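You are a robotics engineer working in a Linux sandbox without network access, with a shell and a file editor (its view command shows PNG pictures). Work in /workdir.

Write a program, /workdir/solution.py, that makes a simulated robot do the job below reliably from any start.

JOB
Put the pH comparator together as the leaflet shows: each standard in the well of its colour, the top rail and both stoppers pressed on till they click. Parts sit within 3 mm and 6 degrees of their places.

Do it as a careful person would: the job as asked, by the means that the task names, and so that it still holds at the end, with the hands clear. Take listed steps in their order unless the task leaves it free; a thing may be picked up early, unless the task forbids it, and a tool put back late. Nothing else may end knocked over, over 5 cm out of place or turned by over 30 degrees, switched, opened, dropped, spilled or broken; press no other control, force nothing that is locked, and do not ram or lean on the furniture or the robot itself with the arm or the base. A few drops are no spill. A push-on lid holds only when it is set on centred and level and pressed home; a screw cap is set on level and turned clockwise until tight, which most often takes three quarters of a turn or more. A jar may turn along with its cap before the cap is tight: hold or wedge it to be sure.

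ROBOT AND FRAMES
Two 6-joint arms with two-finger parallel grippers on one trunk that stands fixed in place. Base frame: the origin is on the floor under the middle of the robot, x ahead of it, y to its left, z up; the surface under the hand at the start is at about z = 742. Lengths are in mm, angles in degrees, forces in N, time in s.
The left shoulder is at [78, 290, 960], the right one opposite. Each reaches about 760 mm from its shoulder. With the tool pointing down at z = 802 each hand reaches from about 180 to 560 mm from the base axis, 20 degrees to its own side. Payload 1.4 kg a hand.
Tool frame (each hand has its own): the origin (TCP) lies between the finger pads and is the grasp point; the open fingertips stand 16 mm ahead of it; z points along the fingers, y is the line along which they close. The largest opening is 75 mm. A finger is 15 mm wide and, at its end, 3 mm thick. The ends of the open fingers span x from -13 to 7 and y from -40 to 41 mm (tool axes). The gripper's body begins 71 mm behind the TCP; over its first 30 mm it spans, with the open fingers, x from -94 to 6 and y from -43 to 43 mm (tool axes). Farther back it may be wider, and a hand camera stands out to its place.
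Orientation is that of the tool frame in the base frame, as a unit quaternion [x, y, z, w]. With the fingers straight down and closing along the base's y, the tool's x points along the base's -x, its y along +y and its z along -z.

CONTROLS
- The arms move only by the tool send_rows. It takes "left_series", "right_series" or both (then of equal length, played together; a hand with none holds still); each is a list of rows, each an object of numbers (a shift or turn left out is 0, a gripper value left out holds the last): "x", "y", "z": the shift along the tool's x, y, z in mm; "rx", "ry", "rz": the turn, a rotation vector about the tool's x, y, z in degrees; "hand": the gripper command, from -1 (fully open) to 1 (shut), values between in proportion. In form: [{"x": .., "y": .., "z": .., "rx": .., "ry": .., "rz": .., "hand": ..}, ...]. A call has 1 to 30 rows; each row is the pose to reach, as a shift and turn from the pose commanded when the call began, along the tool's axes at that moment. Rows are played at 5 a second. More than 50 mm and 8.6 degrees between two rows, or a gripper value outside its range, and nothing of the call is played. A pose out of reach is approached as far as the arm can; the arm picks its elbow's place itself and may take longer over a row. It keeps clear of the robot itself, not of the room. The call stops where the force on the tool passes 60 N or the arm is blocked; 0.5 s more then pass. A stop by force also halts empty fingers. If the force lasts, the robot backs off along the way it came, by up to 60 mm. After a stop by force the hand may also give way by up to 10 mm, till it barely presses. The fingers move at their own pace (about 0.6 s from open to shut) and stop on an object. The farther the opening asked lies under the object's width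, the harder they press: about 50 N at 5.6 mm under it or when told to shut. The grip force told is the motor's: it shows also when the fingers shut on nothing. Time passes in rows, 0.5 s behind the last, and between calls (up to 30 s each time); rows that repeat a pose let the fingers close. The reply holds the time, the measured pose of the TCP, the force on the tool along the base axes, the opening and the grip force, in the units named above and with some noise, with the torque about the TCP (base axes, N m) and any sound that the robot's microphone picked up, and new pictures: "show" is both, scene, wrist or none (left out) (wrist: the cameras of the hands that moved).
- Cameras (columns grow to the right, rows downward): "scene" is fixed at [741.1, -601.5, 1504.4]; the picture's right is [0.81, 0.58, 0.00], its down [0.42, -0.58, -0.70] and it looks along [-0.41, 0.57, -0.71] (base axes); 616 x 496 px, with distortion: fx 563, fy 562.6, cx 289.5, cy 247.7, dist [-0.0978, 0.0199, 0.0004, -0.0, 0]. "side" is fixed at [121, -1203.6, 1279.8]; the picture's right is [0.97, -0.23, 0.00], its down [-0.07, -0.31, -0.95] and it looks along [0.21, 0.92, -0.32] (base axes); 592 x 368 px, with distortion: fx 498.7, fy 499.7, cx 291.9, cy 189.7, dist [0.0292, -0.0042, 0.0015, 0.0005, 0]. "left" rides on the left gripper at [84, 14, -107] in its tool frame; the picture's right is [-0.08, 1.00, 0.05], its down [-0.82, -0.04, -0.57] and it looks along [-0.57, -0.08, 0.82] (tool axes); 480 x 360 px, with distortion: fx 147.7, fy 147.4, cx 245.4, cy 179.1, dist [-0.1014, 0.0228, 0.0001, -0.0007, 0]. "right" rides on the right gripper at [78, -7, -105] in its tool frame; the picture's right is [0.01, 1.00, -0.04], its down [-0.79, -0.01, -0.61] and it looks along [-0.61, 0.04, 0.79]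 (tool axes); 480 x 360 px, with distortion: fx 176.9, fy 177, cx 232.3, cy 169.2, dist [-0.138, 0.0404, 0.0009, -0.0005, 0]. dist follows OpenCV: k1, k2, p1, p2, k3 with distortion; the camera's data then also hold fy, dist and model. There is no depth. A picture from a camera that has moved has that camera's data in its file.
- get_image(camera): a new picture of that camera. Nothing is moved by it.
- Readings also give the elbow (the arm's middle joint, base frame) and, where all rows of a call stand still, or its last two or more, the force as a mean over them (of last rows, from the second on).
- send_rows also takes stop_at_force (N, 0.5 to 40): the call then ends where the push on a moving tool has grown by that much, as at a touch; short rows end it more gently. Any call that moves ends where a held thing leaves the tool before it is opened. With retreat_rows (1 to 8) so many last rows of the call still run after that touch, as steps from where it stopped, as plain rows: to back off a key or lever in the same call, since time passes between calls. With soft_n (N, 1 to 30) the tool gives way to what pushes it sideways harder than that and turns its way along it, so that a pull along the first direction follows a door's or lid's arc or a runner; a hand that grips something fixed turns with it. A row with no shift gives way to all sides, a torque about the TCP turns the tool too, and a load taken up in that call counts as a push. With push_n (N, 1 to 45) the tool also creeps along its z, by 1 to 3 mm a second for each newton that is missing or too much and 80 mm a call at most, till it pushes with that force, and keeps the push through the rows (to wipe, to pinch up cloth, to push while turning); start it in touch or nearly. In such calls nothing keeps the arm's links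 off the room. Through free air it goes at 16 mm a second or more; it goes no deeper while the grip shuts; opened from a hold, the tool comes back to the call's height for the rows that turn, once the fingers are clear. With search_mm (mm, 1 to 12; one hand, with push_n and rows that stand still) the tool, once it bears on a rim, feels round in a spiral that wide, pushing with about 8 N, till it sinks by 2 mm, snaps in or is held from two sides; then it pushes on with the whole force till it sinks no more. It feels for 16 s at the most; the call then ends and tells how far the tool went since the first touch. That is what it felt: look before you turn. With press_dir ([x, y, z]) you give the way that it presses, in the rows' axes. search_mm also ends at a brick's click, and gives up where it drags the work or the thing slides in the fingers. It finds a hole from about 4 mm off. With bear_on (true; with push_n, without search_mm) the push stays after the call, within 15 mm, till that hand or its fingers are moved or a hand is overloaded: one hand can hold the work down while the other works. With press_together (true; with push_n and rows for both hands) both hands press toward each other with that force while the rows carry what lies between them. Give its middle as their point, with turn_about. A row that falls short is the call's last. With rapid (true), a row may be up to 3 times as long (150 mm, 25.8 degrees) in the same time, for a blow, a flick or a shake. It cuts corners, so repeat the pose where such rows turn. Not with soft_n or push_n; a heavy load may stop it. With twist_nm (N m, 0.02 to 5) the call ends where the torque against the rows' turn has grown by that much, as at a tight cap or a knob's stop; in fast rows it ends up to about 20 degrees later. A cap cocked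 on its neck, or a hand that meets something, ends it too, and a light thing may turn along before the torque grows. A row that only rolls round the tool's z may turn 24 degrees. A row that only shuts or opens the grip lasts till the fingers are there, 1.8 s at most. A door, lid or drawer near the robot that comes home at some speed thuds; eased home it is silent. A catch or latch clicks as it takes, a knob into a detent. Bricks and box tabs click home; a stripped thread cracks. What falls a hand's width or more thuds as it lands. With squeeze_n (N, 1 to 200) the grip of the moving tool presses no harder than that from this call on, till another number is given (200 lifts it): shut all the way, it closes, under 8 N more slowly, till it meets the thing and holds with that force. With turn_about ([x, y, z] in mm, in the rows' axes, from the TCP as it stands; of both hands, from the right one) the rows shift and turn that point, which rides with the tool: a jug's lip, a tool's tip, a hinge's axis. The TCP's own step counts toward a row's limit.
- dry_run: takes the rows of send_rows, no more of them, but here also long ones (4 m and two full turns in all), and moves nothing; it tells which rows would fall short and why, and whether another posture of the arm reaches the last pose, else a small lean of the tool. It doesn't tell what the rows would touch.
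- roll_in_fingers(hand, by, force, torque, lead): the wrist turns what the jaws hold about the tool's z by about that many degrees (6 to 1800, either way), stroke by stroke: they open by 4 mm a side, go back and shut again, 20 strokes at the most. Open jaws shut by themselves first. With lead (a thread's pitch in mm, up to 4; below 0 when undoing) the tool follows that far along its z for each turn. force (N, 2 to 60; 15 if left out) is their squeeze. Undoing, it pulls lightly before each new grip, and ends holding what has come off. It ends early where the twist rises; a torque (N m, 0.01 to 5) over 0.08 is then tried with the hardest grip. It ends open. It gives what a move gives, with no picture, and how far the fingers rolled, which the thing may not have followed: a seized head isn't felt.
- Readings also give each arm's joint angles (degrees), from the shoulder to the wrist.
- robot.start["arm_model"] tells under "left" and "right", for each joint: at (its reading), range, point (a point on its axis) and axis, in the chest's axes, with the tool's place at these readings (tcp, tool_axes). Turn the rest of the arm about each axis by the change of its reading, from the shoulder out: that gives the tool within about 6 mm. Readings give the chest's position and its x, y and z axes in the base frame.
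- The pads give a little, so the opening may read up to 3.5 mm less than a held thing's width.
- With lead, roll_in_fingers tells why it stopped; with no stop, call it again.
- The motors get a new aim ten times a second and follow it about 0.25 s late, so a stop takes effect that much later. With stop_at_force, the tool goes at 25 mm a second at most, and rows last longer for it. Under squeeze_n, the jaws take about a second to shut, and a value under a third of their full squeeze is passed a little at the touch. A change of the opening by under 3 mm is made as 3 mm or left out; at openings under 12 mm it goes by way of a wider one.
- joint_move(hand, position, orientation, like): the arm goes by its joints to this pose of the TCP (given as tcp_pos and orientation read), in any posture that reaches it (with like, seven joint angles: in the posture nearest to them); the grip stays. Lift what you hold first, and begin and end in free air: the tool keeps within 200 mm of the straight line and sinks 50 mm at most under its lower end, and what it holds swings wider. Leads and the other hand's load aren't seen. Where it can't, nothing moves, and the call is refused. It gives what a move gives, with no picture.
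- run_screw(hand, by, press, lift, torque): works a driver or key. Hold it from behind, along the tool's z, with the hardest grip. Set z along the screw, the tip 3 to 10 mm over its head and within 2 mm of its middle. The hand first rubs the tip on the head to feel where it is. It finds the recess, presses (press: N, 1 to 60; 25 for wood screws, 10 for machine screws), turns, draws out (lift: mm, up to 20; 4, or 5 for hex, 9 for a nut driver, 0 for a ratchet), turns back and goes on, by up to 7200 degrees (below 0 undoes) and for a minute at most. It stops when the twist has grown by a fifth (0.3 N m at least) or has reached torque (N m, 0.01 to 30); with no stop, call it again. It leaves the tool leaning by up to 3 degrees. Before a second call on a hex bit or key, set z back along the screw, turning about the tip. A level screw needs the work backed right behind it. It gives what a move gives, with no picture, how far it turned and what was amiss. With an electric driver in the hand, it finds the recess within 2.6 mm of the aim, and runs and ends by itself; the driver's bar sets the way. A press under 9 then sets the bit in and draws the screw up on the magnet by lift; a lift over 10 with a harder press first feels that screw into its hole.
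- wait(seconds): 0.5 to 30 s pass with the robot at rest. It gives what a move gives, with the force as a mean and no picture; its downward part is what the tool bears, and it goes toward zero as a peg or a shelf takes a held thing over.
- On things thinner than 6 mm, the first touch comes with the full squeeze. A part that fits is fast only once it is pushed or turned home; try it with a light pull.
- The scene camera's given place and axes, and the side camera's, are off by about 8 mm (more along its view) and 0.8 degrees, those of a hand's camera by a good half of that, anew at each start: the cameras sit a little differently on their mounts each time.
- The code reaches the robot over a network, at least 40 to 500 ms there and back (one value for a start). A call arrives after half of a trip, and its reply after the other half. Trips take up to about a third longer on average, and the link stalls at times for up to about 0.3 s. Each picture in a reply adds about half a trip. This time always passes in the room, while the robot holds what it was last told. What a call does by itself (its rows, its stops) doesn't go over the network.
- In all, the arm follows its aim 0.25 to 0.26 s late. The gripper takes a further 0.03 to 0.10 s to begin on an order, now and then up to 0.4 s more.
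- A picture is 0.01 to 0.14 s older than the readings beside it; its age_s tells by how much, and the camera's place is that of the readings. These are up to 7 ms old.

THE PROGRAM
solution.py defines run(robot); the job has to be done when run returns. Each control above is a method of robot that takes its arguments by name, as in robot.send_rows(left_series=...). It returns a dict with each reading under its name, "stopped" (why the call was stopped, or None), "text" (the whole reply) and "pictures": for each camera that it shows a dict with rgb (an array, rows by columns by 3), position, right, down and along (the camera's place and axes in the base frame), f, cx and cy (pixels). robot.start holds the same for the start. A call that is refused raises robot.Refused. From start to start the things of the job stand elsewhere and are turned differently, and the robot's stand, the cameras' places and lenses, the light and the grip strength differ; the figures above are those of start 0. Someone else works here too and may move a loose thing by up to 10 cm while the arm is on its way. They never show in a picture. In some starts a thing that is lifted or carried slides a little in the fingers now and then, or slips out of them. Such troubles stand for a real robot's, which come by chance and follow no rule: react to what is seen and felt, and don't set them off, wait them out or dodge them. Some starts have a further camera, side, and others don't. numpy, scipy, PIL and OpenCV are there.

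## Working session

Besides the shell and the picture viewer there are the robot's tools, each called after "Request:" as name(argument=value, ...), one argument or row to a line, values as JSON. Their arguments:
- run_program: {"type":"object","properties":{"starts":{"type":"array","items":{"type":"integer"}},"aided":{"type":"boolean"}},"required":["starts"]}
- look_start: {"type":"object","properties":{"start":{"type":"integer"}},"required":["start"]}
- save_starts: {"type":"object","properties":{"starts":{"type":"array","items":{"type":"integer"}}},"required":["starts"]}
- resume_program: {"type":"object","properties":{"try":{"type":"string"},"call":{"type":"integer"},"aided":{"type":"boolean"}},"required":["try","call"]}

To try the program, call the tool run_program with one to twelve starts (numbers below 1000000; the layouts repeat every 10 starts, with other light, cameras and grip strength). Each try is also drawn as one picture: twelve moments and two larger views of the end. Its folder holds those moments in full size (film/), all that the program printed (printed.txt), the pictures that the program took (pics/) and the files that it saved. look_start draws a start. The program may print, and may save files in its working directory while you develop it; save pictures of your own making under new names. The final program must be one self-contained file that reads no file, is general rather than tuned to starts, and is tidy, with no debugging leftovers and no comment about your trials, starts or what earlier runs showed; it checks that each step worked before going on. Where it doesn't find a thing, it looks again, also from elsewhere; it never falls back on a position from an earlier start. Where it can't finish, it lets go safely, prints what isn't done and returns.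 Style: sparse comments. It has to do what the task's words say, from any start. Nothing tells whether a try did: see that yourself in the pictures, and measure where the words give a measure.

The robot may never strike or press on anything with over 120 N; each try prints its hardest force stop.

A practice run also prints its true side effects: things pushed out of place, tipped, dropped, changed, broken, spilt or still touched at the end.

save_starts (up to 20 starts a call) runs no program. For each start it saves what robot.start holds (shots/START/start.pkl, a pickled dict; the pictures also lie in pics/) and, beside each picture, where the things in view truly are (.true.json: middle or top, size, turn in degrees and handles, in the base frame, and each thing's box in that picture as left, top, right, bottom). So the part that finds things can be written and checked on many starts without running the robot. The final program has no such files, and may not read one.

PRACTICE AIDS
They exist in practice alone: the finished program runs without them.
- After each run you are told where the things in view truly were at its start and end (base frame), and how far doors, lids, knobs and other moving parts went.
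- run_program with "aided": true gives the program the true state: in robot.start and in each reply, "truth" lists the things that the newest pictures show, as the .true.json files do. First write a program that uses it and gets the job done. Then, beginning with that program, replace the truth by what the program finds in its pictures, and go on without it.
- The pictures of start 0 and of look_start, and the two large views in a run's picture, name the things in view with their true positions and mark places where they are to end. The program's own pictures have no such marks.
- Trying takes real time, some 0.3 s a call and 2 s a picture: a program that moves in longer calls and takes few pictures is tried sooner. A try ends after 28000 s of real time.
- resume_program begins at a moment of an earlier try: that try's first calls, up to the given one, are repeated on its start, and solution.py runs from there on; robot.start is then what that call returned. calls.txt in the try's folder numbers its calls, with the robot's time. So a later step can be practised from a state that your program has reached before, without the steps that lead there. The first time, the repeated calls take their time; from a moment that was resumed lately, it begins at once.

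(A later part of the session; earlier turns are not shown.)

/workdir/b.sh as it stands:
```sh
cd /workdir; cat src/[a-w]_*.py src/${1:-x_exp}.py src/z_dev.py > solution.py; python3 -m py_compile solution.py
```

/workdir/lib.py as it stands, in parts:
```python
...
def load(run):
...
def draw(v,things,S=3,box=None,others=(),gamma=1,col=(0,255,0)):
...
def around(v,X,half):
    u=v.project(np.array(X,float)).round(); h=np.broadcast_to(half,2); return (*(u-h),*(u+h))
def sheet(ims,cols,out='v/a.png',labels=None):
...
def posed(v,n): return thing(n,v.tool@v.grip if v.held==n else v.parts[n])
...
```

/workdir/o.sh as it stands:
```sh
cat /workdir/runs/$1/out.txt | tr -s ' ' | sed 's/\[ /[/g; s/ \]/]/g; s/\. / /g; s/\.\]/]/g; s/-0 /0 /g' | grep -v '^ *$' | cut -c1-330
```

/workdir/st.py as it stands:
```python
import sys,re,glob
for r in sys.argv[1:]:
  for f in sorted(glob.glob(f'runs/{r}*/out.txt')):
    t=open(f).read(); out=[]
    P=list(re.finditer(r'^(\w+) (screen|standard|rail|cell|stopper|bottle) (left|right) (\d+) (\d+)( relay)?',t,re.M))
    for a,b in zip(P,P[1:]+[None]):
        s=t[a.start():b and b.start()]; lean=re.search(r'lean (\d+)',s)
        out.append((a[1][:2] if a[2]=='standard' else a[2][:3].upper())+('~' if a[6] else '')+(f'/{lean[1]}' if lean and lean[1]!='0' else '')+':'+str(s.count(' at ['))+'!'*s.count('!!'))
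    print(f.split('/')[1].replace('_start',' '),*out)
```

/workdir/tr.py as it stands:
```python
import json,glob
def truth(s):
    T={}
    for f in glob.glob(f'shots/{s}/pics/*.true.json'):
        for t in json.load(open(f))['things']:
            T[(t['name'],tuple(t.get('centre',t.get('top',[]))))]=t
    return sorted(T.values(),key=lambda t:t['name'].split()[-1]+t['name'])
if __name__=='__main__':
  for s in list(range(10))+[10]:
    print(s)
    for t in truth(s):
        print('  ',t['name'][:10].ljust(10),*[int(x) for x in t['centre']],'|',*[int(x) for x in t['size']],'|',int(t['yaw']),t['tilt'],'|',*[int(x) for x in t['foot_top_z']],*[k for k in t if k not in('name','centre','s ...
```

```bash
cd /workdir && sh o.sh 025_start4 | cut -c1-200 | head -120
```

```text
found [-135 126 7] 90 -217
green standard right 10 41 relay 0.7 check [-0.3 -0.2 -0.6] 0.64 0.67 2.5 5.3 2.5 1.9 1.6 gap 13.2 off [-0.7 -1 -0.1]
 lean 90 2.3 1.2 
 in hand [0.1 0.1 0 0 0 0] 0.67 0.69 1.1 at [-0.2 0.5 4] then [-0.7 1.2 -0.1] 0 [1.5 0.1 2.8] 
 released, block [0.2 0 0]
found [-174 -240 7] 90 -100
green standard right 33 10 0.9 check [-0.1 -0.1 0] 0.65 0.69 4.2 3.4 3.8 3.7 4.8 3.7 4.0 4.0 3.9 green standard: the fingers don't get down round it
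found [-174 -240 7] 90 -100
green standard right 38 19 1.4 check [-0.1 -0.1 0.3] 0.66 0.55 0.6 gap 13.2 off [0.6 -0.1 -0.2]
 lean 0 0.6 
 in hand [0.5 -0.1 0.3 0 0 -0] 0.37 0.74 1.9 1.1 2.2 1.4 1.5 1.6 1.4 1.3 at [0.1 0.3 22.8] then [-0.4 -0.5 12.1] 18 [-1 -1.9 1.4] then [0.2 -0.4 1] 18 [-2.5 -3.9 3.4] 
 released, block [0.2 0.1 0]
 lifts [-0.1 -0.1] 0.55 0.73
yellow standard left 21 5 1.6 check [-0.1 0.5 -0] 0.5 0.71 0.5 gap 13.2 off [0.3 0.2 -0.3]
 lean 0 1.4 
 in hand [0.4 0.8 0.2 0.1 0.1 -0] 0.64 0.72 2.9 0.7 at [-1.3 0.5 21.1] then [-0.6 0.6 12] 18 [-0.5 -0.2 1.6] then [-0.4 0.4 0.1] 18 [-0.8 -0.5 1.6] 
 released, block [0.4 -0.2 -0]
 lifts [-0.2 -0.2] 0.65 0.72
orange standard left 20 12 1.5 check [0 -0.1 -0.4] 0.73 0.72 1.7 1.9 0.7 gap 13.4 off [-0.1 -0.6 -1]
 lean 0 2.5 1.0 
 in hand [0.3 0.9 0 -0.2 0.1 0.3] 0.54 0.62 1.3 1.1 1.0 0.6 at [-0.5 0.3 20.7] then [2.1 -1.5 17.1] 18 [-4.4 0.7 4.3] 
 in hand [0.2 0.9 0 0 0.1 0.1] 0.46 0.66 0.9 0.8 at [-1.9 1.8 21.2] then [0 0.1 16.4] 18 [-4.1 1.5 4.7] 
 in hand [0.3 0.8 0 -0.1 0.2 0.1] 0.47 0.64 0.9 1.4 2.1 0.4 at [-1.1 -0.5 20.8] then [0.4 -1.3 17.1] 18 [-4.1 1.2 5.1] 
 in hand [0.3 0.6 0 -0.2 0.2 0.2] 0.43 0.66 0.3 at [-0.3 1.2 21.1] then [4.1 -0.5 17.8] 18 [-1.5 1.3 3.9] 
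 in hand [0.3 0.8 0 -0.2 0.1 0.4] 0.54 0.58 0.3 at [0.3 -0.5 21.6] then [2.5 -2.4 17.9] 18 [-4.1 1.9 5.5] 
 in hand [0.2 0.6 0.1 -0.2 0.1 0.2] 0.44 0.54 1.6 1.2 1.8 0.8 at [-3.2 1.1 22] then [-0.5 0.5 15.2] 18 [-1.9 0.8 2] then [0.5 -0.4 -0.6] 18 [-4.6 1.8 5.1] 
 released, block [4.5 -2.6 -1.3]
 lifts [0 0] 0.23 0.63
red standard left 15 9 0.7 check [0.3 0.4 0] 0.5 0.7 1.0 gap 13.2 off [-0.5 0.5 -0.3]
 lean 0 3.3 2.0 
 in hand [-0.1 0.6 0.3 0.1 -0.2 -0] 0.55 0.7 1.5 1.1 1.2 1.4 1.1 0.5 at [-0.8 -0.4 22.2] then [-0.5 -0.9 13.5] 18 [0.1 -0.2 0.6] then [-0.4 -1 0.2] 18 [1.1 0.6 3.7] 
 released, block [4.7 -2.7 -1.4]
 lifts [-0.7 -0.7] 0.56 0.67
top rail left 0 10 1.3 check [-7.6 -0.6 -0.3] 0.43 0.67 top rail: it isn't where it was
found [-164 82 11] 90 -176
top rail left 30 47 relay 0.4 check [-0.7 0 -0.1] 0.32 0.67 0.4 gap 10.6 off [0.1 -0.2 -0.5]
 lean 36 3.2 1.2 
 in hand [0.2 0.4 0.4 0.6 -0.5 0] 0.56 0 1.9 at [-0.2 -1.2 0.8 -0.6 -1.2 2.3] then [-0.3 -2.4 -0.4 0.6 -2.4 2.2] 0 [-0.9 -0.4 3.4] 
 released, block [4.6 -2.4 -1.5]
found [-148 40 14] 0 -184
top rail right 0 10 1.4 check [0 0 -0] 0.73 0.76 1.8 1.8 0.8 gap 18.0 off [0.5 -0.4 -0.6]
 lean 0 3.8 2.8 1.2 
 in hand [0 0 0.2 0 -0.2 0.2] 0.67 0.71 1.7 2.8 3.7 3.3 2.1 2.5 4.2 1.0 at [-0.5 -0.1 10.7 -0.5 -0.1 10.6] then [0.2 -0.4 4.8 0.7 -0.4 5] 9 [6.3 2.1 0] << 413 send_rows heard: snap >>
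then [-0.2 -0.2 1.3 0.3 -0.2 0.4] 9 [4 0.6 8.3] 
 released, block [4.5 -2.4 -1.5]
middle cell right 0 24 relay 2.5 1.1 check [-0.1 0.4 -1.1] 0.4 0.58 1.1 gap 48.6 off [-0.6 1.5 -0.7]
 lean 90 1.1 
 in hand [-1 0 2.2 0 -0.1 -0] 0.67 0.67 1.7 at [1.7 1.1 2.9] then [1.9 0.4 -2] 0 [-0.1 0.4 1.8] 
 released, block [4.7 -2.4 -1.5]
found [-171 -223 9] 90 -99
middle cell right 33 6 1.0 check [-0.3 0 -0.2] 0.75 0.7 1.3 1.8 0.8 gap 17.6 off [1 0.7 -1.5]
 lean 0 1.6 
 in hand [0 -0.3 -0.1 -0.2 0.1 0.1] 0.38 0.6 1.6 1.3 1.3 1.5 0.9 at [0.2 -0.7 15.6] then [0.3 -0.6 10.2] 12 [-1.9 -1.2 5] 
 in hand [0 0.3 0.1 0 -0.1 0] 0.5 0.6 1.3 1.2 1.6 1.0 at [-1.8 -1.7 16.4] then [-0.4 -0.3 10] 12 [-0.2 -0.2 1.6] then [0.5 0.4 0.2] 12 [-1.4 -1.2 3.6] 
 released, block [4.4 -2.1 -1.7]
 lifts [0.1 0.1] 0.44 0.67
outer cell right 38 12 2.6 1.3 check [1.2 -0.3 0.1] 0.47 0.68 1.1 gap 18.0 off [-0.9 0.7 -0.2]
 lean 0 1.1 
 in hand [0.7 -2.4 0.5 0.2 0.3 0.1] 0.42 0.68 3.2 5.3 2.0 1.6 2.2 3.9 1.0 at [1 0.5 15.5] then [2 2.7 11.9] 12 [-3.7 -5.9 4.1] 
 in hand [0.7 -1.9 0.4 0.2 0.4 0.2] 0.42 0.68 0.4 at [1.8 -1.3 15.7] then [6.4 -0.3 12.1] 12 [-1.2 -3.4 3.2] 
 in hand [0.6 -2.6 0.4 0.3 0.1 0.2] 0.35 0.7 2.4 0.6 at [1.3 1 15.5] then [1.9 2 11.5] 12 [-2.8 -5.1 4] 
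 in hand [0.6 -2.3 0.5 0.1 0.3 0.1] 0.46 0.67 1.7 1.0 2.7 1.6 0.6 at [0.4 -1.4 16.5] then [2.4 0.7 12.1] 12 [-1 0.1 4] 
 in hand [0.6 -2.2 0.5 0.1 0.3 0.1] 0.43 0.69 1.5 2.0 1.8 2.4 1.1 at [0.7 -0.4 16] then [1.9 1.2 12.1] 12 [-2 -3.6 3.7] 
 in hand [0.6 -2.3 0.4 0.2 0.3 0.1] 0.48 0.69 0.6 at [2.7 -1.2 16.2] then [4.6 0 12.3] 12 [-2.7 -5 3.5] 
 in hand [-0.8 0.1 5 0.1 0 0.1] 0.36 0.68 1.4 1.4 1.0 1.3 0.7 at [2.2 1.4 14.7] then [2.6 1.5 8.3] 12 [-1.8 -4.8 2.2] then [3.2 0.7 7.7] 12 [-4.5 -4.8 5] 
 in hand [0.4 -2 0.3 0.2 0.3 0.1] 0.3 0.67 2.4 1.7 0.5 at [-0.2 -2.4 15.6] then [3 -1.9 12.2] 12 [-0.9 -1.9 3.4] 
 in hand [0.7 -0.1 0.4 0 0.1 -0] 0.19 0.67 1.8 0.5 at [-1.1 0.8 14.9] then [-0.4 0.7 6.1] 12 [-1.7 -4.1 2] then [0.1 0.8 -0.9] 12 [-1.4 -5.4 3.2] 
 released, block [4.7 -2.7 -1.6]
 lifts [2.8 2.8] 0.43 0.68
 lifts [-0.3 -0.3] 0.45 0.66
middle stopper right 15 4 2.0 0.7 check [0.4 -0.2 0] 0.69 0.68 1.3 0.5 gap 19.8 off [-0.1 0.4 0.3]
 lean 0 1.5 
 in hand [0.1 0.2 0 0 0.1 0] 0.4 0.7 1.3 1.1 1.1 2.6 1.7 1.6 3.1 4.5 2.2 at [0.9 0.6 11.2] then [1.7 1.2 3.1] 7 [-0.6 1 1.7] then [1 1.1 1.1] 7 [-2 -0.9 2.4] 
 released, block [4.7 -2.6 -1.6]
 lifts [1.1 1.1] 0.5 0.71
0.5 << 602 send_rows heard: snap >>
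 [0.1 -0.8 6.4] [-34.4 12.8 64.8] True
outer stopper left 20 8 2.0 1.3 check [-0.1 0.4 0.9] 0.61 0.68 1.0 gap 19.6 off [-0.6 -0.1 -0.9]
 lean 0 1.6 
 in hand [0.3 0.4 0.2 0 0.2 -0] 0.39 0.54 0.8 at [-1 0.5 9.8] then [-0.1 0 2] 7 [-2.3 -0.6 3] then [-0.1 -0.2 1.8] 7 [-5.1 1.9 10] 
 released, block [4.7 -2.2 -1.8]
 lifts [0.5 0.5] 0.53 0.58
1.1 [1.1 0.1 5.7] [-33.9 72.3 65.9] False
<< 632 send_rows heard: snap >>
 [1 -0.9 11.9] [-34.6 72.8 64.4] True
indicator bottle right 21 4 0.9 check [0.4 -0.2 -0] 0.53 0.63 0.9 gap 25.3 off [-0.1 0.3 -1.4]
 lean 0 3.0 0.9 
 in hand [-0.3 0.4 -0.1 0.1 -0.3 -0] 0.44 0.71 1.5 1.0 1.1 1.1 1.7 0.5 at [-0.4 -0.4 15.6] then [0.5 -0.1 8.2] 12 [0.7 0.5 1.3] then [0.3 0 -0.3] 12 [-0.5 0.2 2.9] 
 released, block [4.8 -2.7 -1.5]
 lifts [0.3 0.3] 0.46 0.72
 lifts [-0.1 -0.1] 0.49 0.67
 lifts [-0.3 -0.3] 0.57 0.67
 lifts [-0.1 -0.1] 0.62 0.67
 lifts [0.1 0.1] 0.59 0.67
 lifts [0 -0] 0.64 0.67
 lifts [0 -0] 0.64 0.67
 lifts [-0.2 -0.2] 0.65 0.67
 lifts [-0.5 -0.1] 0.59 0.67
 lifts [0 -0] 0.37 0.67
 lifts [0 -0] 0.39 0.67
 lifts [0 -0] 0.66 0.67
 lifts [-0.2 -0.2] 0.68 0.67
 lifts [0 -0] 0.44 0.67
The comparator is put together.
```

```bash
cd /workdir && rm -rf dev/src_ctx5b && cp -r src dev/src_ctx5b && sh b.sh x_full && ls runs | tail -3
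```

```text
024_start16
024_start17
025_start4
```

Request:
run_program(
  starts=[1,5,6,8,9],
)

```text
start 1: the program ran to its end; ended at 1405 s after 599 calls; force stops 0; side effects: none; picture: runs/026_start1/film.png
truly, at the start (base frame, mm): green standard middle [527.0, 326.0, 770.0], turned -56.0 degrees; purple standard middle [563.0, 368.0, 770.0], turned 59.0 degrees; orange standard middle [464.0, 378.0, 770.0], turned 34.0 degrees; blue standard middle [519.0, 386.0, 770.0], turned -36.0 degrees; red standard middle [416.0, 311.0, 770.0], turned -153.0 degrees; teal standard middle [383.0, 365.0, 770.0], turned 88.0 degrees; yellow standard middle [472.0, 318.0, 770.0], turned -47.0 degrees; opal screen middle [482.0, -166.0, 769.0], turned 98.0 degrees; comparator cell middle [452.0, -141.0, 765.0], turned 152.0 degrees; comparator cell middle [546.0, -194.0, 765.0], turned 168.0 degrees; indicator bottle middle [604.0, -293.0, 761.0], turned 162.0 degrees; top rail middle [419.0, 170.0, 751.0], turned 108.0 degrees; cell stopper middle [674.0, -158.0, 750.0], turned -10.0 degrees; cell stopper middle [544.0, -299.0, 743.0], turned -167.0 degrees
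truly, at the end (base frame, mm): green standard middle [607.0, 95.0, 777.0], turned -49.0 degrees; purple standard middle [619.0, 6.0, 777.0], turned 58.0 degrees; orange standard middle [600.0, 154.0, 777.0], turned 33.0 degrees; blue standard middle [615.0, 36.0, 777.0], turned -37.0 degrees; red standard middle [596.0, 183.0, 777.0], turned -133.0 degrees; teal standard middle [611.0, 65.0, 777.0], turned 59.0 degrees; yellow standard middle [603.0, 124.0, 777.0], turned -38.0 degrees; opal screen middle [622.0, 98.0, 776.0], turned 98.0 degrees; comparator cell middle [558.0, 164.0, 773.0], turned -168.0 degrees; comparator cell middle [566.0, 105.0, 773.0], turned -162.0 degrees; indicator bottle middle [577.0, 24.0, 775.0], turned -168.0 degrees; top rail middle [607.0, 95.0, 809.0], turned 98.0 degrees; cell stopper middle [566.0, 105.0, 799.0], turned 19.0 degrees; cell stopper middle [558.0, 164.0, 799.0], turned -117.0 degrees
DONE cpu 75 pics 116

start 5: the program ran to its end; ended at 1338 s after 500 calls; force stops 0; side effects: none; picture: runs/026_start5/film.png
truly, at the start (base frame, mm): green standard middle [335.0, 217.0, 783.0], turned 12.0 degrees; purple standard middle [400.0, 162.0, 783.0], turned -66.0 degrees; orange standard middle [457.0, 169.0, 783.0], turned -68.0 degrees; blue standard middle [463.0, 211.0, 783.0], turned -41.0 degrees; red standard middle [401.0, 203.0, 783.0], turned -50.0 degrees; teal standard middle [342.0, 155.0, 783.0], turned -113.0 degrees; yellow standard middle [507.0, 238.0, 783.0], turned 179.0 degrees; opal screen middle [404.0, -339.0, 782.0], turned 97.0 degrees; comparator cell middle [352.0, -188.0, 778.0], turned -4.0 degrees; comparator cell middle [509.0, -337.0, 778.0], turned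 38.0 degrees; indicator bottle middle [513.0, -471.0, 773.0], turned -177.0 degrees; top rail middle [398.0, -69.0, 766.0], turned 97.0 degrees; cell stopper middle [430.0, -306.0, 762.0], turned -54.0 degrees; cell stopper middle [536.0, -245.0, 762.0], turned 114.0 degrees; brown work board middle [492.0, -74.0, 758.0], turned -83.0 degrees; comparator block middle [517.0, -71.0, 787.0], turned -83.0 degrees
truly, at the end (base frame, mm): green standard middle [535.0, -68.0, 790.0], turned -38.0 degrees; purple standard middle [547.0, -160.0, 790.0], turned -126.0 degrees; orange standard middle [527.0, -7.0, 790.0], turned -48.0 degrees; blue standard middle [543.0, -130.0, 790.0], turned -92.0 degrees; red standard middle [523.0, 23.0, 790.0], turned -20.0 degrees; teal standard middle [539.0, -99.0, 790.0], turned -163.0 degrees; yellow standard middle [531.0, -38.0, 790.0], turned 179.0 degrees; opal screen middle [550.0, -66.0, 789.0], turned -83.0 degrees; comparator cell middle [485.0, 3.0, 785.0], turned -3.0 degrees; comparator cell middle [492.0, -58.0, 785.0], turned 69.0 degrees; indicator bottle middle [503.0, -142.0, 788.0], turned -147.0 degrees; top rail middle [535.0, -69.0, 823.0], turned -83.0 degrees; cell stopper middle [485.0, 3.0, 812.0], turned -14.0 degrees; cell stopper middle [492.0, -58.0, 812.0], turned 43.0 degrees
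DONE cpu 68 pics 102

start 6: the program ran to its end; ended at 1263 s after 526 calls; force stops 0; side effects: none; picture: runs/026_start6/film.png
truly, at the start (base frame, mm): green standard middle [330.0, 269.0, 782.0], turned -92.0 degrees; purple standard middle [356.0, 233.0, 782.0], turned -80.0 degrees; orange standard middle [288.0, 195.0, 782.0], turned -154.0 degrees; blue standard middle [288.0, 284.0, 782.0], turned 19.0 degrees; red standard middle [411.0, 215.0, 782.0], turned 111.0 degrees; teal standard middle [459.0, 315.0, 782.0], turned 42.0 degrees; yellow standard middle [402.0, 305.0, 782.0], turned 64.0 degrees; opal screen middle [381.0, -255.0, 781.0], turned 95.0 degrees; comparator cell middle [433.0, -367.0, 777.0], turned -125.0 degrees; comparator cell middle [563.0, -254.0, 777.0], turned 128.0 degrees; indicator bottle middle [472.0, -406.0, 772.0], turned 41.0 degrees; top rail middle [348.0, -6.0, 765.0], turned 107.0 degrees; cell stopper middle [512.0, -152.0, 761.0], turned 18.0 degrees; cell stopper middle [412.0, -235.0, 761.0], turned 15.0 degrees; brown work board middle [462.0, 3.0, 757.0], turned -80.0 degrees; comparator block middle [486.0, 7.0, 786.0], turned -80.0 degrees
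truly, at the end (base frame, mm): green standard middle [509.0, 11.0, 789.0], turned -30.0 degrees; purple standard middle [527.0, -80.0, 789.0], turned -130.0 degrees; orange standard middle [497.0, 71.0, 789.0], turned -73.0 degrees; blue standard middle [521.0, -50.0, 789.0], turned -43.0 degrees; red standard middle [491.0, 101.0, 789.0], turned 152.0 degrees; teal standard middle [515.0, -20.0, 789.0], turned 52.0 degrees; yellow standard middle [503.0, 40.0, 789.0], turned 75.0 degrees; opal screen middle [524.0, 13.0, 788.0], turned 101.0 degrees; comparator cell middle [454.0, 78.0, 784.0], turned -72.0 degrees; comparator cell middle [466.0, 18.0, 784.0], turned 158.0 degrees; indicator bottle middle [481.0, -66.0, 787.0], turned 63.0 degrees; top rail middle [509.0, 10.0, 822.0], turned -79.0 degrees; cell stopper middle [466.0, 18.0, 811.0], turned 1.0 degrees; cell stopper middle [454.0, 78.0, 811.0], turned 48.0 degrees
DONE cpu 67 pics 105

start 8: the program ran to its end; ended at 1871 s after 660 calls; force stops 0; side effects: none; picture: runs/026_start8/film.png
truly, at the start (base frame, mm): green standard middle [327.0, 181.0, 770.0], turned -56.0 degrees; purple standard middle [384.0, 240.0, 770.0], turned -79.0 degrees; orange standard middle [381.0, 202.0, 770.0], turned 115.0 degrees; blue standard middle [495.0, 237.0, 770.0], turned -127.0 degrees; red standard middle [440.0, 238.0, 770.0], turned 7.0 degrees; teal standard middle [329.0, 241.0, 770.0], turned 31.0 degrees; yellow standard middle [438.0, 178.0, 770.0], turned 2.0 degrees; opal screen middle [316.0, -298.0, 769.0], turned 89.0 degrees; comparator cell middle [522.0, -360.0, 766.0], turned 114.0 degrees; comparator cell middle [352.0, -267.0, 766.0], turned 4.0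 degrees; indicator bottle middle [378.0, -491.0, 761.0], turned -137.0 degrees; top rail middle [340.0, -37.0, 755.0], turned 89.0 degrees; cell stopper middle [414.0, -346.0, 751.0], turned -151.0 degrees; cell stopper middle [307.0, -48.0, 751.0], turned 30.0 degrees; comparator block middle [461.0, -59.0, 775.0], turned -91.0 degrees; brown work board middle [437.0, -58.0, 746.0], turned -91.0 degrees
truly, at the end (base frame, mm): green standard middle [479.0, -61.0, 778.0], turned -116.0 degrees; purple standard middle [476.0, -149.0, 778.0], turned -140.0 degrees; orange standard middle [480.0, -2.0, 778.0], turned 145.0 degrees; blue standard middle [477.0, -120.0, 778.0], turned -128.0 degrees; red standard middle [481.0, 28.0, 778.0], turned 27.0 degrees; teal standard middle [478.0, -90.0, 778.0], turned 90.0 degrees; yellow standard middle [479.0, -31.0, 778.0], turned 21.0 degrees; opal screen middle [494.0, -61.0, 777.0], turned 88.0 degrees; comparator cell middle [441.0, 15.0, 773.0], turned 165.0 degrees; comparator cell middle [440.0, -45.0, 773.0], turned 4.0 degrees; indicator bottle middle [437.0, -127.0, 776.0], turned -107.0 degrees; top rail middle [479.0, -61.0, 809.0], turned 88.0 degrees; cell stopper middle [441.0, 15.0, 799.0], turned -104.0 degrees; cell stopper middle [440.0, -45.0, 799.0], turned 40.0 degrees
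DONE cpu 108 pics 132

start 9: the program ran to its end; ended at 2164 s after 861 calls; force stops 0; side effects: none; picture: runs/026_start9/film.png
truly, at the start (base frame, mm): green standard middle [478.0, 34.0, 772.0], turned -117.0 degrees; purple standard middle [596.0, 16.0, 772.0], turned -5.0 degrees; orange standard middle [537.0, 25.0, 772.0], turned -94.0 degrees; blue standard middle [462.0, 88.0, 772.0], turned 154.0 degrees; red standard middle [603.0, 107.0, 772.0], turned 154.0 degrees; teal standard middle [665.0, 70.0, 772.0], turned -161.0 degrees; yellow standard middle [547.0, 89.0, 772.0], turned 173.0 degrees; opal screen middle [397.0, -474.0, 771.0], turned 81.0 degrees; comparator cell middle [465.0, -402.0, 767.0], turned -130.0 degrees; comparator cell middle [384.0, -369.0, 767.0], turned -36.0 degrees; indicator bottle middle [458.0, -519.0, 770.0], turned -126.0 degrees; top rail middle [447.0, -191.0, 755.0], turned 76.0 degrees; cell stopper middle [392.0, -250.0, 751.0], turned -67.0 degrees; cell stopper middle [438.0, -483.0, 751.0], turned -135.0 degrees; brown work board middle [561.0, -236.0, 746.0], turned -99.0 degrees; comparator block middle [586.0, -240.0, 777.0], turned -99.0 degrees
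truly, at the end (base frame, mm): green standard middle [604.0, -243.0, 780.0], turned -167.0 degrees; purple standard middle [589.0, -337.0, 780.0], turned -45.0 degrees; orange standard middle [613.0, -180.0, 780.0], turned -132.0 degrees; blue standard middle [594.0, -306.0, 780.0], turned 106.0 degrees; red standard middle [619.0, -148.0, 780.0], turned 114.0 degrees; teal standard middle [599.0, -274.0, 780.0], turned 149.0 degrees; yellow standard middle [609.0, -211.0, 780.0], turned 123.0 degrees; opal screen middle [620.0, -246.0, 779.0], turned -99.0 degrees; comparator cell middle [564.0, -221.0, 775.0], turned -110.0 degrees; comparator cell middle [574.0, -157.0, 775.0], turned 5.0 degrees; indicator bottle middle [551.0, -307.0, 778.0], turned -97.0 degrees; top rail middle [604.0, -243.0, 814.0], turned -99.0 degrees; cell stopper middle [574.0, -157.0, 803.0], turned -41.0 degrees; cell stopper middle [564.0, -221.0, 803.0], turned -86.0 degrees
DONE cpu 284 pics 183
```

```bash
cd /workdir && python3 st.py 026 && for s in 1 5 6 8 9; do echo "== $s snaps $(grep -c 'heard: snap' runs/026_start$s/out.txt)"; sh o.sh 026_start$s | grep -E '!!|: it|: the|: no|hand:|found|thud|relay' | sed 's/.*\(.\{130\}\)$/\1/'; done
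```

```text
026 1 SCR/6:7 pu:1 bl:2 te:1 gr:3! gr:1 ye:1 or:1 re:1 RAI/9:1 CEL:1 CEL:2 STO:1 STO:1 BOT:1
026 5 SCR/6:1 pu:1 bl:2 te:1 gr:1 ye:1 or:1 re:1 RAI:1 CEL:1 CEL:1 STO:1 STO:1 BOT:1
026 6 SCR:1 pu:2 bl:2 te:1 gr:2 ye:1 or:1 re:1 RAI:1 CEL:2 CEL:1 STO:1 STO:1 BOT:1
026 8 SCR:5! SCR:2! SCR:1 pu:1 bl:2 te:2 gr:1 ye:1 or:1 re:1 RAI:1 CEL:1 CEL:1 STO:0 STO:1 STO:1 BOT:1
026 9 SCR/9:3 pu:2 bl:1 te~:1 te:1 gr:1 ye:1 or:1 re:1 RAI/6:0! RAI~/36:1 RAI:0 RAI~/36:1! RAI/9:1 CEL:1 CEL:1 STO:1 STO:1 BOT:1
== 1 snaps 3
 in hand [-0.1 0.3 -0.1 0.2 0 -0.1] 0.29 0.6 !! its place is no longer under it
== 5 snaps 3
== 6 snaps 3
== 8 snaps 3
-0.2 0 0.1 0.1 0] 0.79 0.68 3.0 0.4 at [1.3 3.6 21.1 -0.3 3.4 28.4] way -7 [1 2.3 20.3 1.2 2.3 26.2] !! it has slid in the fingers
found [-153 -245 29] 0 0
0.1 0 0 0 0] 0.79 0.69 3.1 1.8 0.9 at [1.6 3.5 20.8 0.9 3.3 28.9] way -7 [2.2 1.8 20.6 2.2 1.8 25.8] !! it has slid in the fingers
found [-152 -246 29] 0 0
middle stopper right 15 4 2.2 0.1 check [0.2 -0.3 0] 0.69 0.74 1.1 middle stopper: it wasn't between the fingers
found [-127 -28 9] 0 0
== 9 snaps 3
teal standard left 50 20 relay 1.8 check [-0.5 -0.1 0] 0.54 0.61 1.5 0.5 gap 13.9 off [0.2 0.2 0.2]
 lean 6 << 346 send_rows stopped in row 9 (right hand): the held thing left the tool; the commanded >>
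!! right hand: the part slipped out
top rail: right hand: the part slipped out
top rail: it isn't in its place
found [-21 2 26] 90 -179
top rail: no hand can take it from there
found [-22 9 28] 90 -179
top rail: no hand can take it from there
found [-22 9 28] 90 -179
top rail: no hand can take it from there
found [-22 22 28] 90 -179
top rail: no hand can take it from there
found [-22 7 28] 90 -179
top rail: no hand can take it from there
found [-22 6 30] 90 -179
top rail right 10 99 relay 4.9 4.5 3.1 2.1 check [0 0 0.1] 0.37 0.61 1.3 1.4 1.2 gap 11.3 off [0.9 0.4 0.9]
found [-137 61 13] 0 -183
top rail right 21 15 1.4 check [-0.2 0 -0.1] 0.68 0.7 1.3 top rail: it wasn't between the fingers
found [-87 13 11] 90 -2
top rail right 0 51 relay 1.4 check [1 0 -0.5] 0.67 0.6 2.0 0.6 gap 11.3 off [0.5 0 -0.2]
!! right hand: out of reach
top rail: right hand: out of reach
found [-133 -5 13] 0 -1
```

```bash
cd /workdir && sh o.sh 026_start1 | awk '/^opal/{p=1} /^purple/{p=0} /^green/{p=1} /^yellow/{p=0} p' | sed 's/ [0-9. ]* at / at /' | cut -c1-190; echo; sh o.sh 026_start8 | awk '/^opal/{p=1} /^purple/{p=0} p' | sed 's/ [0-9. ]* at / at /' | cut -c1-190
```

```text
opal screen left 39 19 2.4 1.0 check [0.1 0.1 -0.2] 0.62 0.6 3.0 0.7 gap 2.7 off [-0.6 -0.2 -0.6]
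 lean 6 7.5 3.1 1.7 
 in hand [0.1 0.6 0 -0.4 -0.1 0.6] at [0.3 0.8 21.3 0.4 0.8 20.7] then [1 -0.2 19.1 1.3 -0.2 16.1] 18 [-2.9 1.3 0.9] 
 in hand [0.2 0.7 0 -0.3 -0.1 0.5] at [0 1.6 21.1 0.2 1.6 21.3] then [3.1 0.6 18.9 1.5 0.6 18] 18 [3.8 -0.6 7.2] 
 in hand [0.2 0.7 0 -0.4 -0.1 0.4] at [-1.3 0.3 19.6 -1.3 0.3 19.8] then [0.2 -0.4 18.9 0.6 -0.4 18.2] 18 [-1 0 2.1] 
 in hand [0.1 0.7 0 -0.4 -0.1 0.5] at [0.9 0.8 21.3 0.6 0.8 20.8] then [4.4 0 21.1 3 -0.1 18.7] 18 [3.2 0.3 8.1] 
 in hand [0.2 0.7 0 -0.3 -0.1 0.6] at [1 -0.6 22.1 0.1 -0.6 21.4] then [1.1 -1.4 18.9 0.7 -1.4 17.6] 18 [3.5 -1.8 5.4] 
 in hand [0.2 0.6 0 -0.4 -0.1 0.5] at [0.9 1.7 21.9 0.4 1.7 22.4] then [4.2 0.5 18.8 3 0.5 18.7] 18 [0.1 1 1.3] 
 in hand [0.1 0.7 0 -0.3 -0.1 0.6] at [-1.1 0.4 22 -1.3 0.4 21.6] then [0.3 0.8 16.4 0.2 0.8 14.9] 18 [-1.6 -0.4 0.9] 
 released, block [0.4 0.1 -0.3]
 lifts [-0.3 -0.2] 0.5 0.65
green standard left 33 5 1.5 check [-0.2 -0.1 0] 0.51 0.48 1.1 gap 13.0 off [1.5 -0.4 0]
 lean 0 6.4 4.9 2.7 1.3 
 in hand [-0.5 0.3 2.6 0 -0.1 -0] at [0.2 -1.9 31.1] then [1.2 -0.7 12.9] 18 [0.1 -0.2 3.8] then [6.1 -3.1 12.1] 18 [-0.4 -0.1 8.8] 
 in hand [0.4 0.3 0.5 0.3 -0.1 -0.1] at [-9.6 2.5 32.5] then [-9.2 2.3 32.3] 18 [-2.4 0.7 7.9] 
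 in hand [-0.1 0.3 -0.1 0.2 0 -0.1] 0.29 0.6 !! its place is no longer under it
 lean 0 1.0 
 in hand [2.8 -0.2 3.3 0 0.2 0] at [-0.5 0.3 16.1] then [-0.2 0.3 8.2] 12 [-0.8 -0.9 0.3] then [4.1 -1.5 4] 12 [-2.6 -0.2 5.5] 
 released, block [2.8 -1.5 -0.2]
green standard left 33 5 1.5 check [1.9 -0.5 -0] 0.47 0.55 0.7 gap 13.0 off [0 0.3 -1.5]
 lean 0 2.6 1.3 
 in hand [-1.6 0.4 2.2 -0.1 -0.2 0] at [-1.2 0.2 21.2] then [1.4 -0.7 12.4] 18 [-1.9 0.5 1.1] then [2.2 -1.3 -0.8] 18 [0.8 -1.4 2.9] 
 released, block [2.8 -1.5 -0.2]
 lifts [-0.1 -0.1] 0.49 0.65

opal screen right 15 5 1.4 check [0.1 0.1 -0.1] 0.73 0.57 1.9 0.8 gap 3.1 off [0.5 -0.6 -0.3]
 lean 0 4.2 0.7 
 in hand [0.2 -0.2 0 0.1 0.1 0] at [1.3 3.6 21.1 -0.3 3.4 28.4] way -7 [1 2.3 20.3 1.2 2.3 26.2] !! it has slid in the fingers
 lean 0 3.1 1.6 
 in hand [-0.1 0.3 0 0.2 -0.2 0] at [-0.2 0.1 17.7 0.4 0.1 18.3] then [0.6 0.5 14.1 1.5 0.4 15.3] 16 [0.8 0 4.1] 
 in hand [-0.1 0.3 0 0.2 -0.1 0] at [0.2 -1.1 19.3 -0.6 -1.1 19.1] then [1.1 -1 15.4 0 -1 15.2] 16 [-0.6 1.8 5.4] 
 in hand [-0.1 0.3 0 0.1 -0.2 0.1] at [1.4 -0.2 18.9 0.7 -0.2 19] then [0.8 0 15.5 0.1 0 15.7] 16 [-0.2 1.9 5.9] 
 in hand [-0.1 0.3 0 0.1 -0.2 0.1] at [-1.1 0.5 19 -0.6 0.5 18.7] then [0.7 0.2 12.4 1.1 0.2 12.3] 16 [0.7 0.4 0.4] then [0.6 0 -1.5 1.3 0 -1] 16 [-0.4 1.1 2.8] 
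 released, block [-0.4 -0.3 -0.3]
found [-153 -245 29] 0 0
opal screen right 15 5 2.0 0.6 check [0.2 -0.1 -0.2] 0.39 0.58 1.1 gap 3.1 off [0.5 -3.4 -0.6]
 lean 0 4.7 0.8 
 in hand [0.3 -0.1 0 0 0 0] at [1.6 3.5 20.8 0.9 3.3 28.9] way -7 [2.2 1.8 20.6 2.2 1.8 25.8] !! it has slid in the fingers
 lean 0 2.2 0.8 
 in hand [-0.1 0.4 0 0.2 -0.3 0] at [-0.6 0.3 19.4 -0.2 0.3 19.6] then [0.3 0 11 0.5 0 11.3] 16 [0.2 0.6 0.2] then [-0.2 -0.5 -1.8 0.5 -0.5 -1.6] 16 [0.1 0.3 1.5] 
 released, block [-0.8 -0.8 -0.3]
found [-152 -246 29] 0 0
opal screen right 15 5 1.3 check [0 0 -0.1] 0.3 0.6 0.9 gap 3.1 off [0.7 -2.7 -1]
 lean 0 4.2 0.9 
 in hand [0.2 0 0 0.1 0 0] at [1.5 3.9 21.7 0.1 3.8 28.6] way -7 [0.5 3.7 12.7 0.6 3.5 20.5] pull [0.4 -1.5 10.7 1.7 -1.5 10.7] then [1 -1.9 2 1.7 -1.9 0.4] 18 [1.3 1.5 5.3] 
 released, block [-0.7 -1 -0.3]
 lifts [-0.6 -0.2] 0.73 0.67
```

```bash
cd /workdir && sh o.sh 026_start9 | awk '/^opal/{p=1} /^purple/{p=0} /^top rail/{p=1} /^middle cell/{p=0} p' | grep -v 'no hand\|found \[-22' | cut -c1-220
```

```text
opal screen right 21 14 2.9 1.0 check [0 0 -0] 0.37 0.67 2.0 1.6 1.2 gap 3.6 off [-0.5 0.4 -1.4]
 lean 9 7.0 1.8 
 in hand [0.6 0.1 0.1 0.2 -0.5 0] 0.66 0.7 1.7 2.7 2.1 1.7 0.7 at [0.2 0.2 20.6 0.5 0.2 20.7] then [1.4 0.8 19.5 2.1 0.8 18.5] 18 [0.4 -1.9 4.3] 
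 in hand [0.7 0.2 0 0.2 -0.5 0] 0.59 0.7 0.5 at [-0.7 -1.4 20.9 -0.5 -1.4 21] then [0.1 -1.5 18.5 0.3 -1.5 18.4] 18 [1.3 0.2 3.4] 
 in hand [0.2 0 0 0.1 -0.2 0.2] 0.55 0.69 1.8 2.5 1.6 1.3 2.0 1.7 1.1 at [0.9 0.1 21.8 1.8 0.1 21.9] then [0.3 -0.1 15.7 1.1 -0.1 15.6] 18 [-1.7 0.1 0.5] 
 released, block [0.3 -0.1 0]
 lifts [-0.5 -0.5] 0.83 0.7
top rail right 21 13 1.8 check [0 0 0.4] 0.82 0.72 0.7 gap 19.2 off [0.7 0.1 -0.1]
 lean 6 << 346 send_rows stopped in row 9 (right hand): the held thing left the tool; the commanded >>
!! right hand: the part slipped out
top rail: right hand: the part slipped out
 lifts [2.2 2.3] 0.24 0.54
2.2 2.7 2.2 1.6 2.2 3.2 1.2 [-1.6 0.1 2.2] [-2.7 -0.7 63.9] False
 [3.6 0.6 7.9] [-2.2 -0.7 62.9] False
 [2.4 0.4 12.7] [-2.5 -0.9 61.8] False
 [3.3 0.7 17.1] [-2.7 -1.1 61] False
 [-2 0.8 17.6] [-3.3 -1.1 59.8] False
 [-2.1 1 22.4] [-4.3 -1.6 58.3] False
 [0.5 -0.2 25.2] [-5.3 -1.7 56.7] False
 [-1.9 -0.3 28.3] [-7.9 -2.4 50.8] False
 [0.5 -0.6 30.4] [-7.6 -2.5 50.2] False
 [1 1 32.1] [-8 -2.7 49.3] False
 [0.9 1.2 36.8] [-8.4 -2.5 48.4] False
 [0 0.6 39.4] [-8.7 -2.6 47.4] False
 lifts [2.3 2.7] 0.25 0.53
1.7 1.1 [-4.5 -0.7 2.4] [-6.4 67.5 60.9] False
 [-1 -0.5 1.5] [-14.8 64.9 43.9] False
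 [0.6 0.9 4.1] [-18.8 64 37.7] False
 [-1.9 -1.4 6.5] [-19.4 64 36.8] False
 [0.1 0.2 10.2] [-19.7 64 35.8] False
 [2.9 1.2 16.4] [-19.8 64 34.8] False
 [0.7 1.5 20.2] [-20.3 63.9 33.8] False
 [-2.2 -0.3 22.5] [-21.5 63.7 32.6] False
 [-1.5 0.7 26] [-23 62.9 30.2] False
 [-3.4 -0.6 28.3] [-25.4 62.3 24.6] False
 [1.9 1.1 32.1] [-24.8 62.6 24.1] False
 [0.3 0.1 35.7] [-25.6 62.2 22.9] False
 lifts [3.1 3.2] 0.23 0.55
1.3 2.2 1.5 3.0 2.0 0.1 [-2.9 0.8 0.2] [-5.6 -69.9 62.4] False
 [3.7 0.7 6.6] [-5.7 -69.7 60.3] False
 [-3.2 0.9 7.3] [-5.9 -69.9 59.3] False
 [0.1 0.1 11.7] [-5.8 -70 58.4] False
 [0.2 -0.2 17.1] [-5.9 -70 57.4] False
 [1.9 -0.1 21.2] [-7.4 -70 55.1] False
 [-1.1 -0.5 22.6] [-7.6 -70 54.4] False
 [0.8 -0.5 27.8] [-7.8 -70 53.3] False
 [-3.1 0.4 27.8] [-10.1 -70.5 47.8] False
 [-3.7 0.3 31.8] [-9.8 -70.5 47.1] False
 [-5.2 0.8 35.4] [-10 -70.6 46.1] False
 [-4 0 37.6] [-10.1 -71 45.2] False
 lifts [1.1 1.5] 0.27 0.54
1.6 1.0 [-5 0.2 1.7] [-6.3 -1.1 62.4] False
 [3.4 1.3 9] [-5.9 -0.8 61.8] False
 [-1.5 0.3 10.4] [-6.4 -0.8 60.6] False
 [-0.8 1.4 13.8] [-6.9 -0.5 59.7] False
 [-2.4 0.1 17.7] [-7 -0.4 58.6] False
 [-1.3 -0.1 19.9] [-7.8 -0.5 57.7] False
 [1.3 1 23.6] [-9 -1.1 55.4] False
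 [0.2 0.4 27.7] [-9.7 -1.2 52.5] False
 [0.9 0.2 29.9] [-10.9 -1.4 49.2] False
 [1.9 0.4 33.5] [-11.1 -1.4 48.2] False
 [-1.8 1.2 35.3] [-11.9 -1.4 47.3] False
 [-4 -0.1 39.5] [-12.3 -1.8 46.3] False
 lifts [2.4 2.6] 0.25 0.56
0.9 [0.1 0.1 1.2] [-8.2 68.1 60.3] False
 [-0.6 -0.1 1.3] [-22 62.5 41.1] False
 [0.5 0 4.6] [-24.7 61.1 37.8] False
 [-1.5 0.3 9.1] [-25 60.9 36.8] False
 [1.1 0.1 11.4] [-25.7 60.8 35.9] False
 [1.4 0.6 19.1] [-26.1 61 34.8] False
 [-1.8 -1.6 20.6] [-27.7 60.3 33.3] False
 [-2 -0.1 23.9] [-29.3 59.7 31.1] False
 [-2.2 -0.1 25.8] [-31.5 58.8 25.7] False
 [0.3 -0.4 28.5] [-31.9 58.5 24.6] False
 [-2.6 0.4 31.9] [-32.5 58.5 23.5] False
 [-3.4 -1 35.2] [-32.6 58.3 22.4] False
 lifts [2.8 3.1] 0.24 0.54
1.8 0.8 [-1.1 0.3 0.7] [-7.2 -70.7 61.5] False
 [0.1 0.9 0.9] [-17.8 -72 46.9] False
 [0.6 0.7 3.2] [-22.8 -72.7 38] False
 [0 0.7 5.9] [-23 -72.2 37.1] False
 [-0.1 0.9 8.3] [-23.3 -72.6 36.3] False
 [2.6 0 15.7] [-23.4 -72.8 35.3] False
 [0.1 0.6 18.1] [-24 -72.9 34.4] False
 [-0.4 1.1 21.4] [-25.2 -73.3 33] False
 [1 0.7 25.6] [-26.4 -73.6 31.2] False
 [-0.2 0.6 27.5] [-29.1 -74.1 26.1] False
 [-2.2 0.5 29.3] [-29.4 -74.2 25.2] False
 [0.1 0.3 32.9] [-29.7 -74 24.6] False
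 lifts [0.6 0.7] 0.28 0.53
2.1 0.9 [0.7 0.3 2.6] [-6.2 -1.8 62.6] False
 [0.3 0.4 6] [-6.5 -1.3 61.6] False
 [0.2 -0.5 9.6] [-6.4 -1.7 60.4] False
 [0 0.6 12.6] [-6.7 -2.5 59.6] False
 [-2 -0.2 16.8] [-7.3 -2.7 58.6] False
 [-0.9 -0.2 20.5] [-8.2 -3 57.5] False
 [-2.9 0.2 24.1] [-10.2 -3.1 54.9] False
 [-1.4 0.2 26.6] [-11.9 -3.4 49.9] False
 [1.6 -0.3 30.1] [-12 -4 48.6] False
 [-2.7 0.2 32.2] [-12.5 -3.9 47.6] False
 [1.5 0.9 36.4] [-12.2 -4.4 46.8] False
 [0.5 0.6 38.9] [-12.7 -4.5 45.9] False
 lifts [3.2 3.7] 0.19 0.54
top rail: it isn't in its place
found [-21 2 26] 90 -179
top rail right 10 99 relay 4.9 4.5 3.1 2.1 check [0 0 0.1] 0.37 0.61 1.3 1.4 1.2 gap 11.3 off [0.9 0.4 0.9]
 lean 36 5.3 1.5 
 in hand [0.1 -0.2 0.4 0.1 -0.4 0.3] 0.4 0.69 2.0 1.1 at [-0.9 0.3 2.3 -0.4 0.3 2.5] then [1.4 2.2 -2 1.7 2.2 0.4] 0 [-2.2 -3 3.7] 
 released, block [0.3 0.2 0.1]
found [-137 61 13] 0 -183
top rail right 21 15 1.4 check [-0.2 0 -0.1] 0.68 0.7 1.3 top rail: it wasn't between the fingers
found [-87 13 11] 90 -2
top rail right 0 51 relay 1.4 check [1 0 -0.5] 0.67 0.6 2.0 0.6 gap 11.3 off [0.5 0 -0.2]
 lean 36 5.3 2.7 1.7 
 in hand [0 0.1 0.6 0.1 -0.6 0] 0.43 0.67 2.2 1.3 at [-0.1 0.3 1.5 0.9 0.3 1.8] then [4.4 3.3 -1.9 5 3.3 1.1] 0 [-1 0.6 3.5] 
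 released, block [0.4 0.2 -0]
!! right hand: out of reach
top rail: right hand: out of reach
found [-133 -5 13] 0 -1
top rail right 33 16 1.0 check [0.1 0 -0.2] 0.76 0.64 1.0 gap 19.2 off [1.1 -0.1 0.5]
 lean 9 3.9 1.2 
 in hand [0 0 0 0.1 0.1 0] 0.64 0.72 1.1 2.3 1.4 1.9 1.7 3.1 1.4 0.6 at [0.4 -0.1 11.2 0.3 -0.1 11.6] then [1 -0.2 6.8 0.6 -0.2 7.6] 9 [-0.9 0.2 1.5] 
 released, block [0.3 0.2 -0]
 lifts [1.2 1.6] 0.56 0.65
2.0 0.5 [-1.1 -0.1 6.1] [0.1 -0.6 78.2] False
<< 718 send_rows heard: snap >>
 [-2.7 0.2 12.9] [-0.1 -0.4 76.1] True
```

```bash
cd /workdir && export OMP_NUM_THREADS=1 OPENBLAS_NUM_THREADS=1 && sh o.sh 026_start1 | awk '/^green/{p=1} /^yellow/{p=0} p' | sed -n 2,4p | cut -c1-120; cat > t1.py <<'E'
from lib import *
L,V,arms=load('runs/026_start1')
W=[v for v in V if v.held=='green standard']
ims=[]
for v in W[:8]:
    p=posed(v,'green standard'); ims.append(draw(v,[p],2.4,around(v,p.middle,(55,70))))
sheet(ims,4,labels=[v.i for v in W[:8]])
i0=W[0].i
for m in L['moves']:
    if i0-2<m['i']<i0+10: print(m['i'],m['tool'][:3,3],m['force'],(m['cmd'][-1]-m['q']).round(1),m['q'].round())
print(arms['left'].linkage.limits)
E
python3 t1.py
```

```text
 lean 0 6.4 4.9 2.7 1.3 
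 in hand [-0.5 0.3 2.6 0 -0.1 -0] 0.46 0.61 4.0 3.4 7.0 3.6 3.0 2.8 2.1 6.2 6.1 at [0.2 -1.9 31.1] then [1.2 -0.7 12.9] 
 in hand [0.4 0.3 0.5 0.3 -0.1 -0.1] 0.31 0.59 4.5 10.4 at [-9.6 2.5 32.5] then [-9.2 2.3 32.3] 18 [-2.4 0.7 7.9] 
280 [ -3.78  -0.5  126.27] [-1.5  0.5  1. ] [-0.5  1.   1.3 -1.5 -0.7 -0.7] [ 25.  61.  41.  50. 111.  29.]
282 [-1.23  0.58 96.32] [0.1 0.5 2.1] [-0.4  1.6  0.7 -0.8  1.1  0.6] [ 25.  60.  49.  42. 112.  29.]
284 [-3.33 -0.06 86.97] [ 0.8 -0.7  0.9] [-0.4  1.6  0.5 -0.2 -1.  -0.6] [ 25.  60.  52.  39. 112.  29.]
285 [-3.2  -0.11 85.33] [1.2 0.  2.2] [-0.3  1.2  1.3 -0.4 -1.  -0.6] [ 25.  61.  51.  40. 112.  29.]
286 [-4.29 -1.83 93.82] [-0.4 -0.5  3.4] [-0.4  2.3  1.  -0.5 -1.  -0.6] [ 25.  59.  52.  40. 112.  29.]
287 [-3.23 -0.36 81.97] [-1.   0.7  0.6] [-0.4  1.2  1.2  0.2 -1.3 -0.8] [ 25.  61.  51.  39. 112.  29.]
288 [-3.83 -0.29 84.99] [ 1.3 -0.1  0.9] [-0.3  1.7  0.8  0.4 -1.2 -0.6] [ 25.  60.  52.  39. 112.  29.]
289 [-4.18  0.35 86.34] [ 1.4 -0.1  1.1] [-0.2  1.9  0.7  0.5 -1.  -0.4] [ 25.  60.  52.  39. 111.  29.]
290 [-4.44 -0.13 83.75] [ 0.2 -0.1  0.7] [-0.3  1.7  0.8  0.6 -1.2 -0.7] [ 25.  60.  52.  39. 112.  29.]
[[-148.    -88.     20.76  -88.      2.   -118.  ]
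 [ 173.    118.    175.     88.    178.    118.  ]]
```

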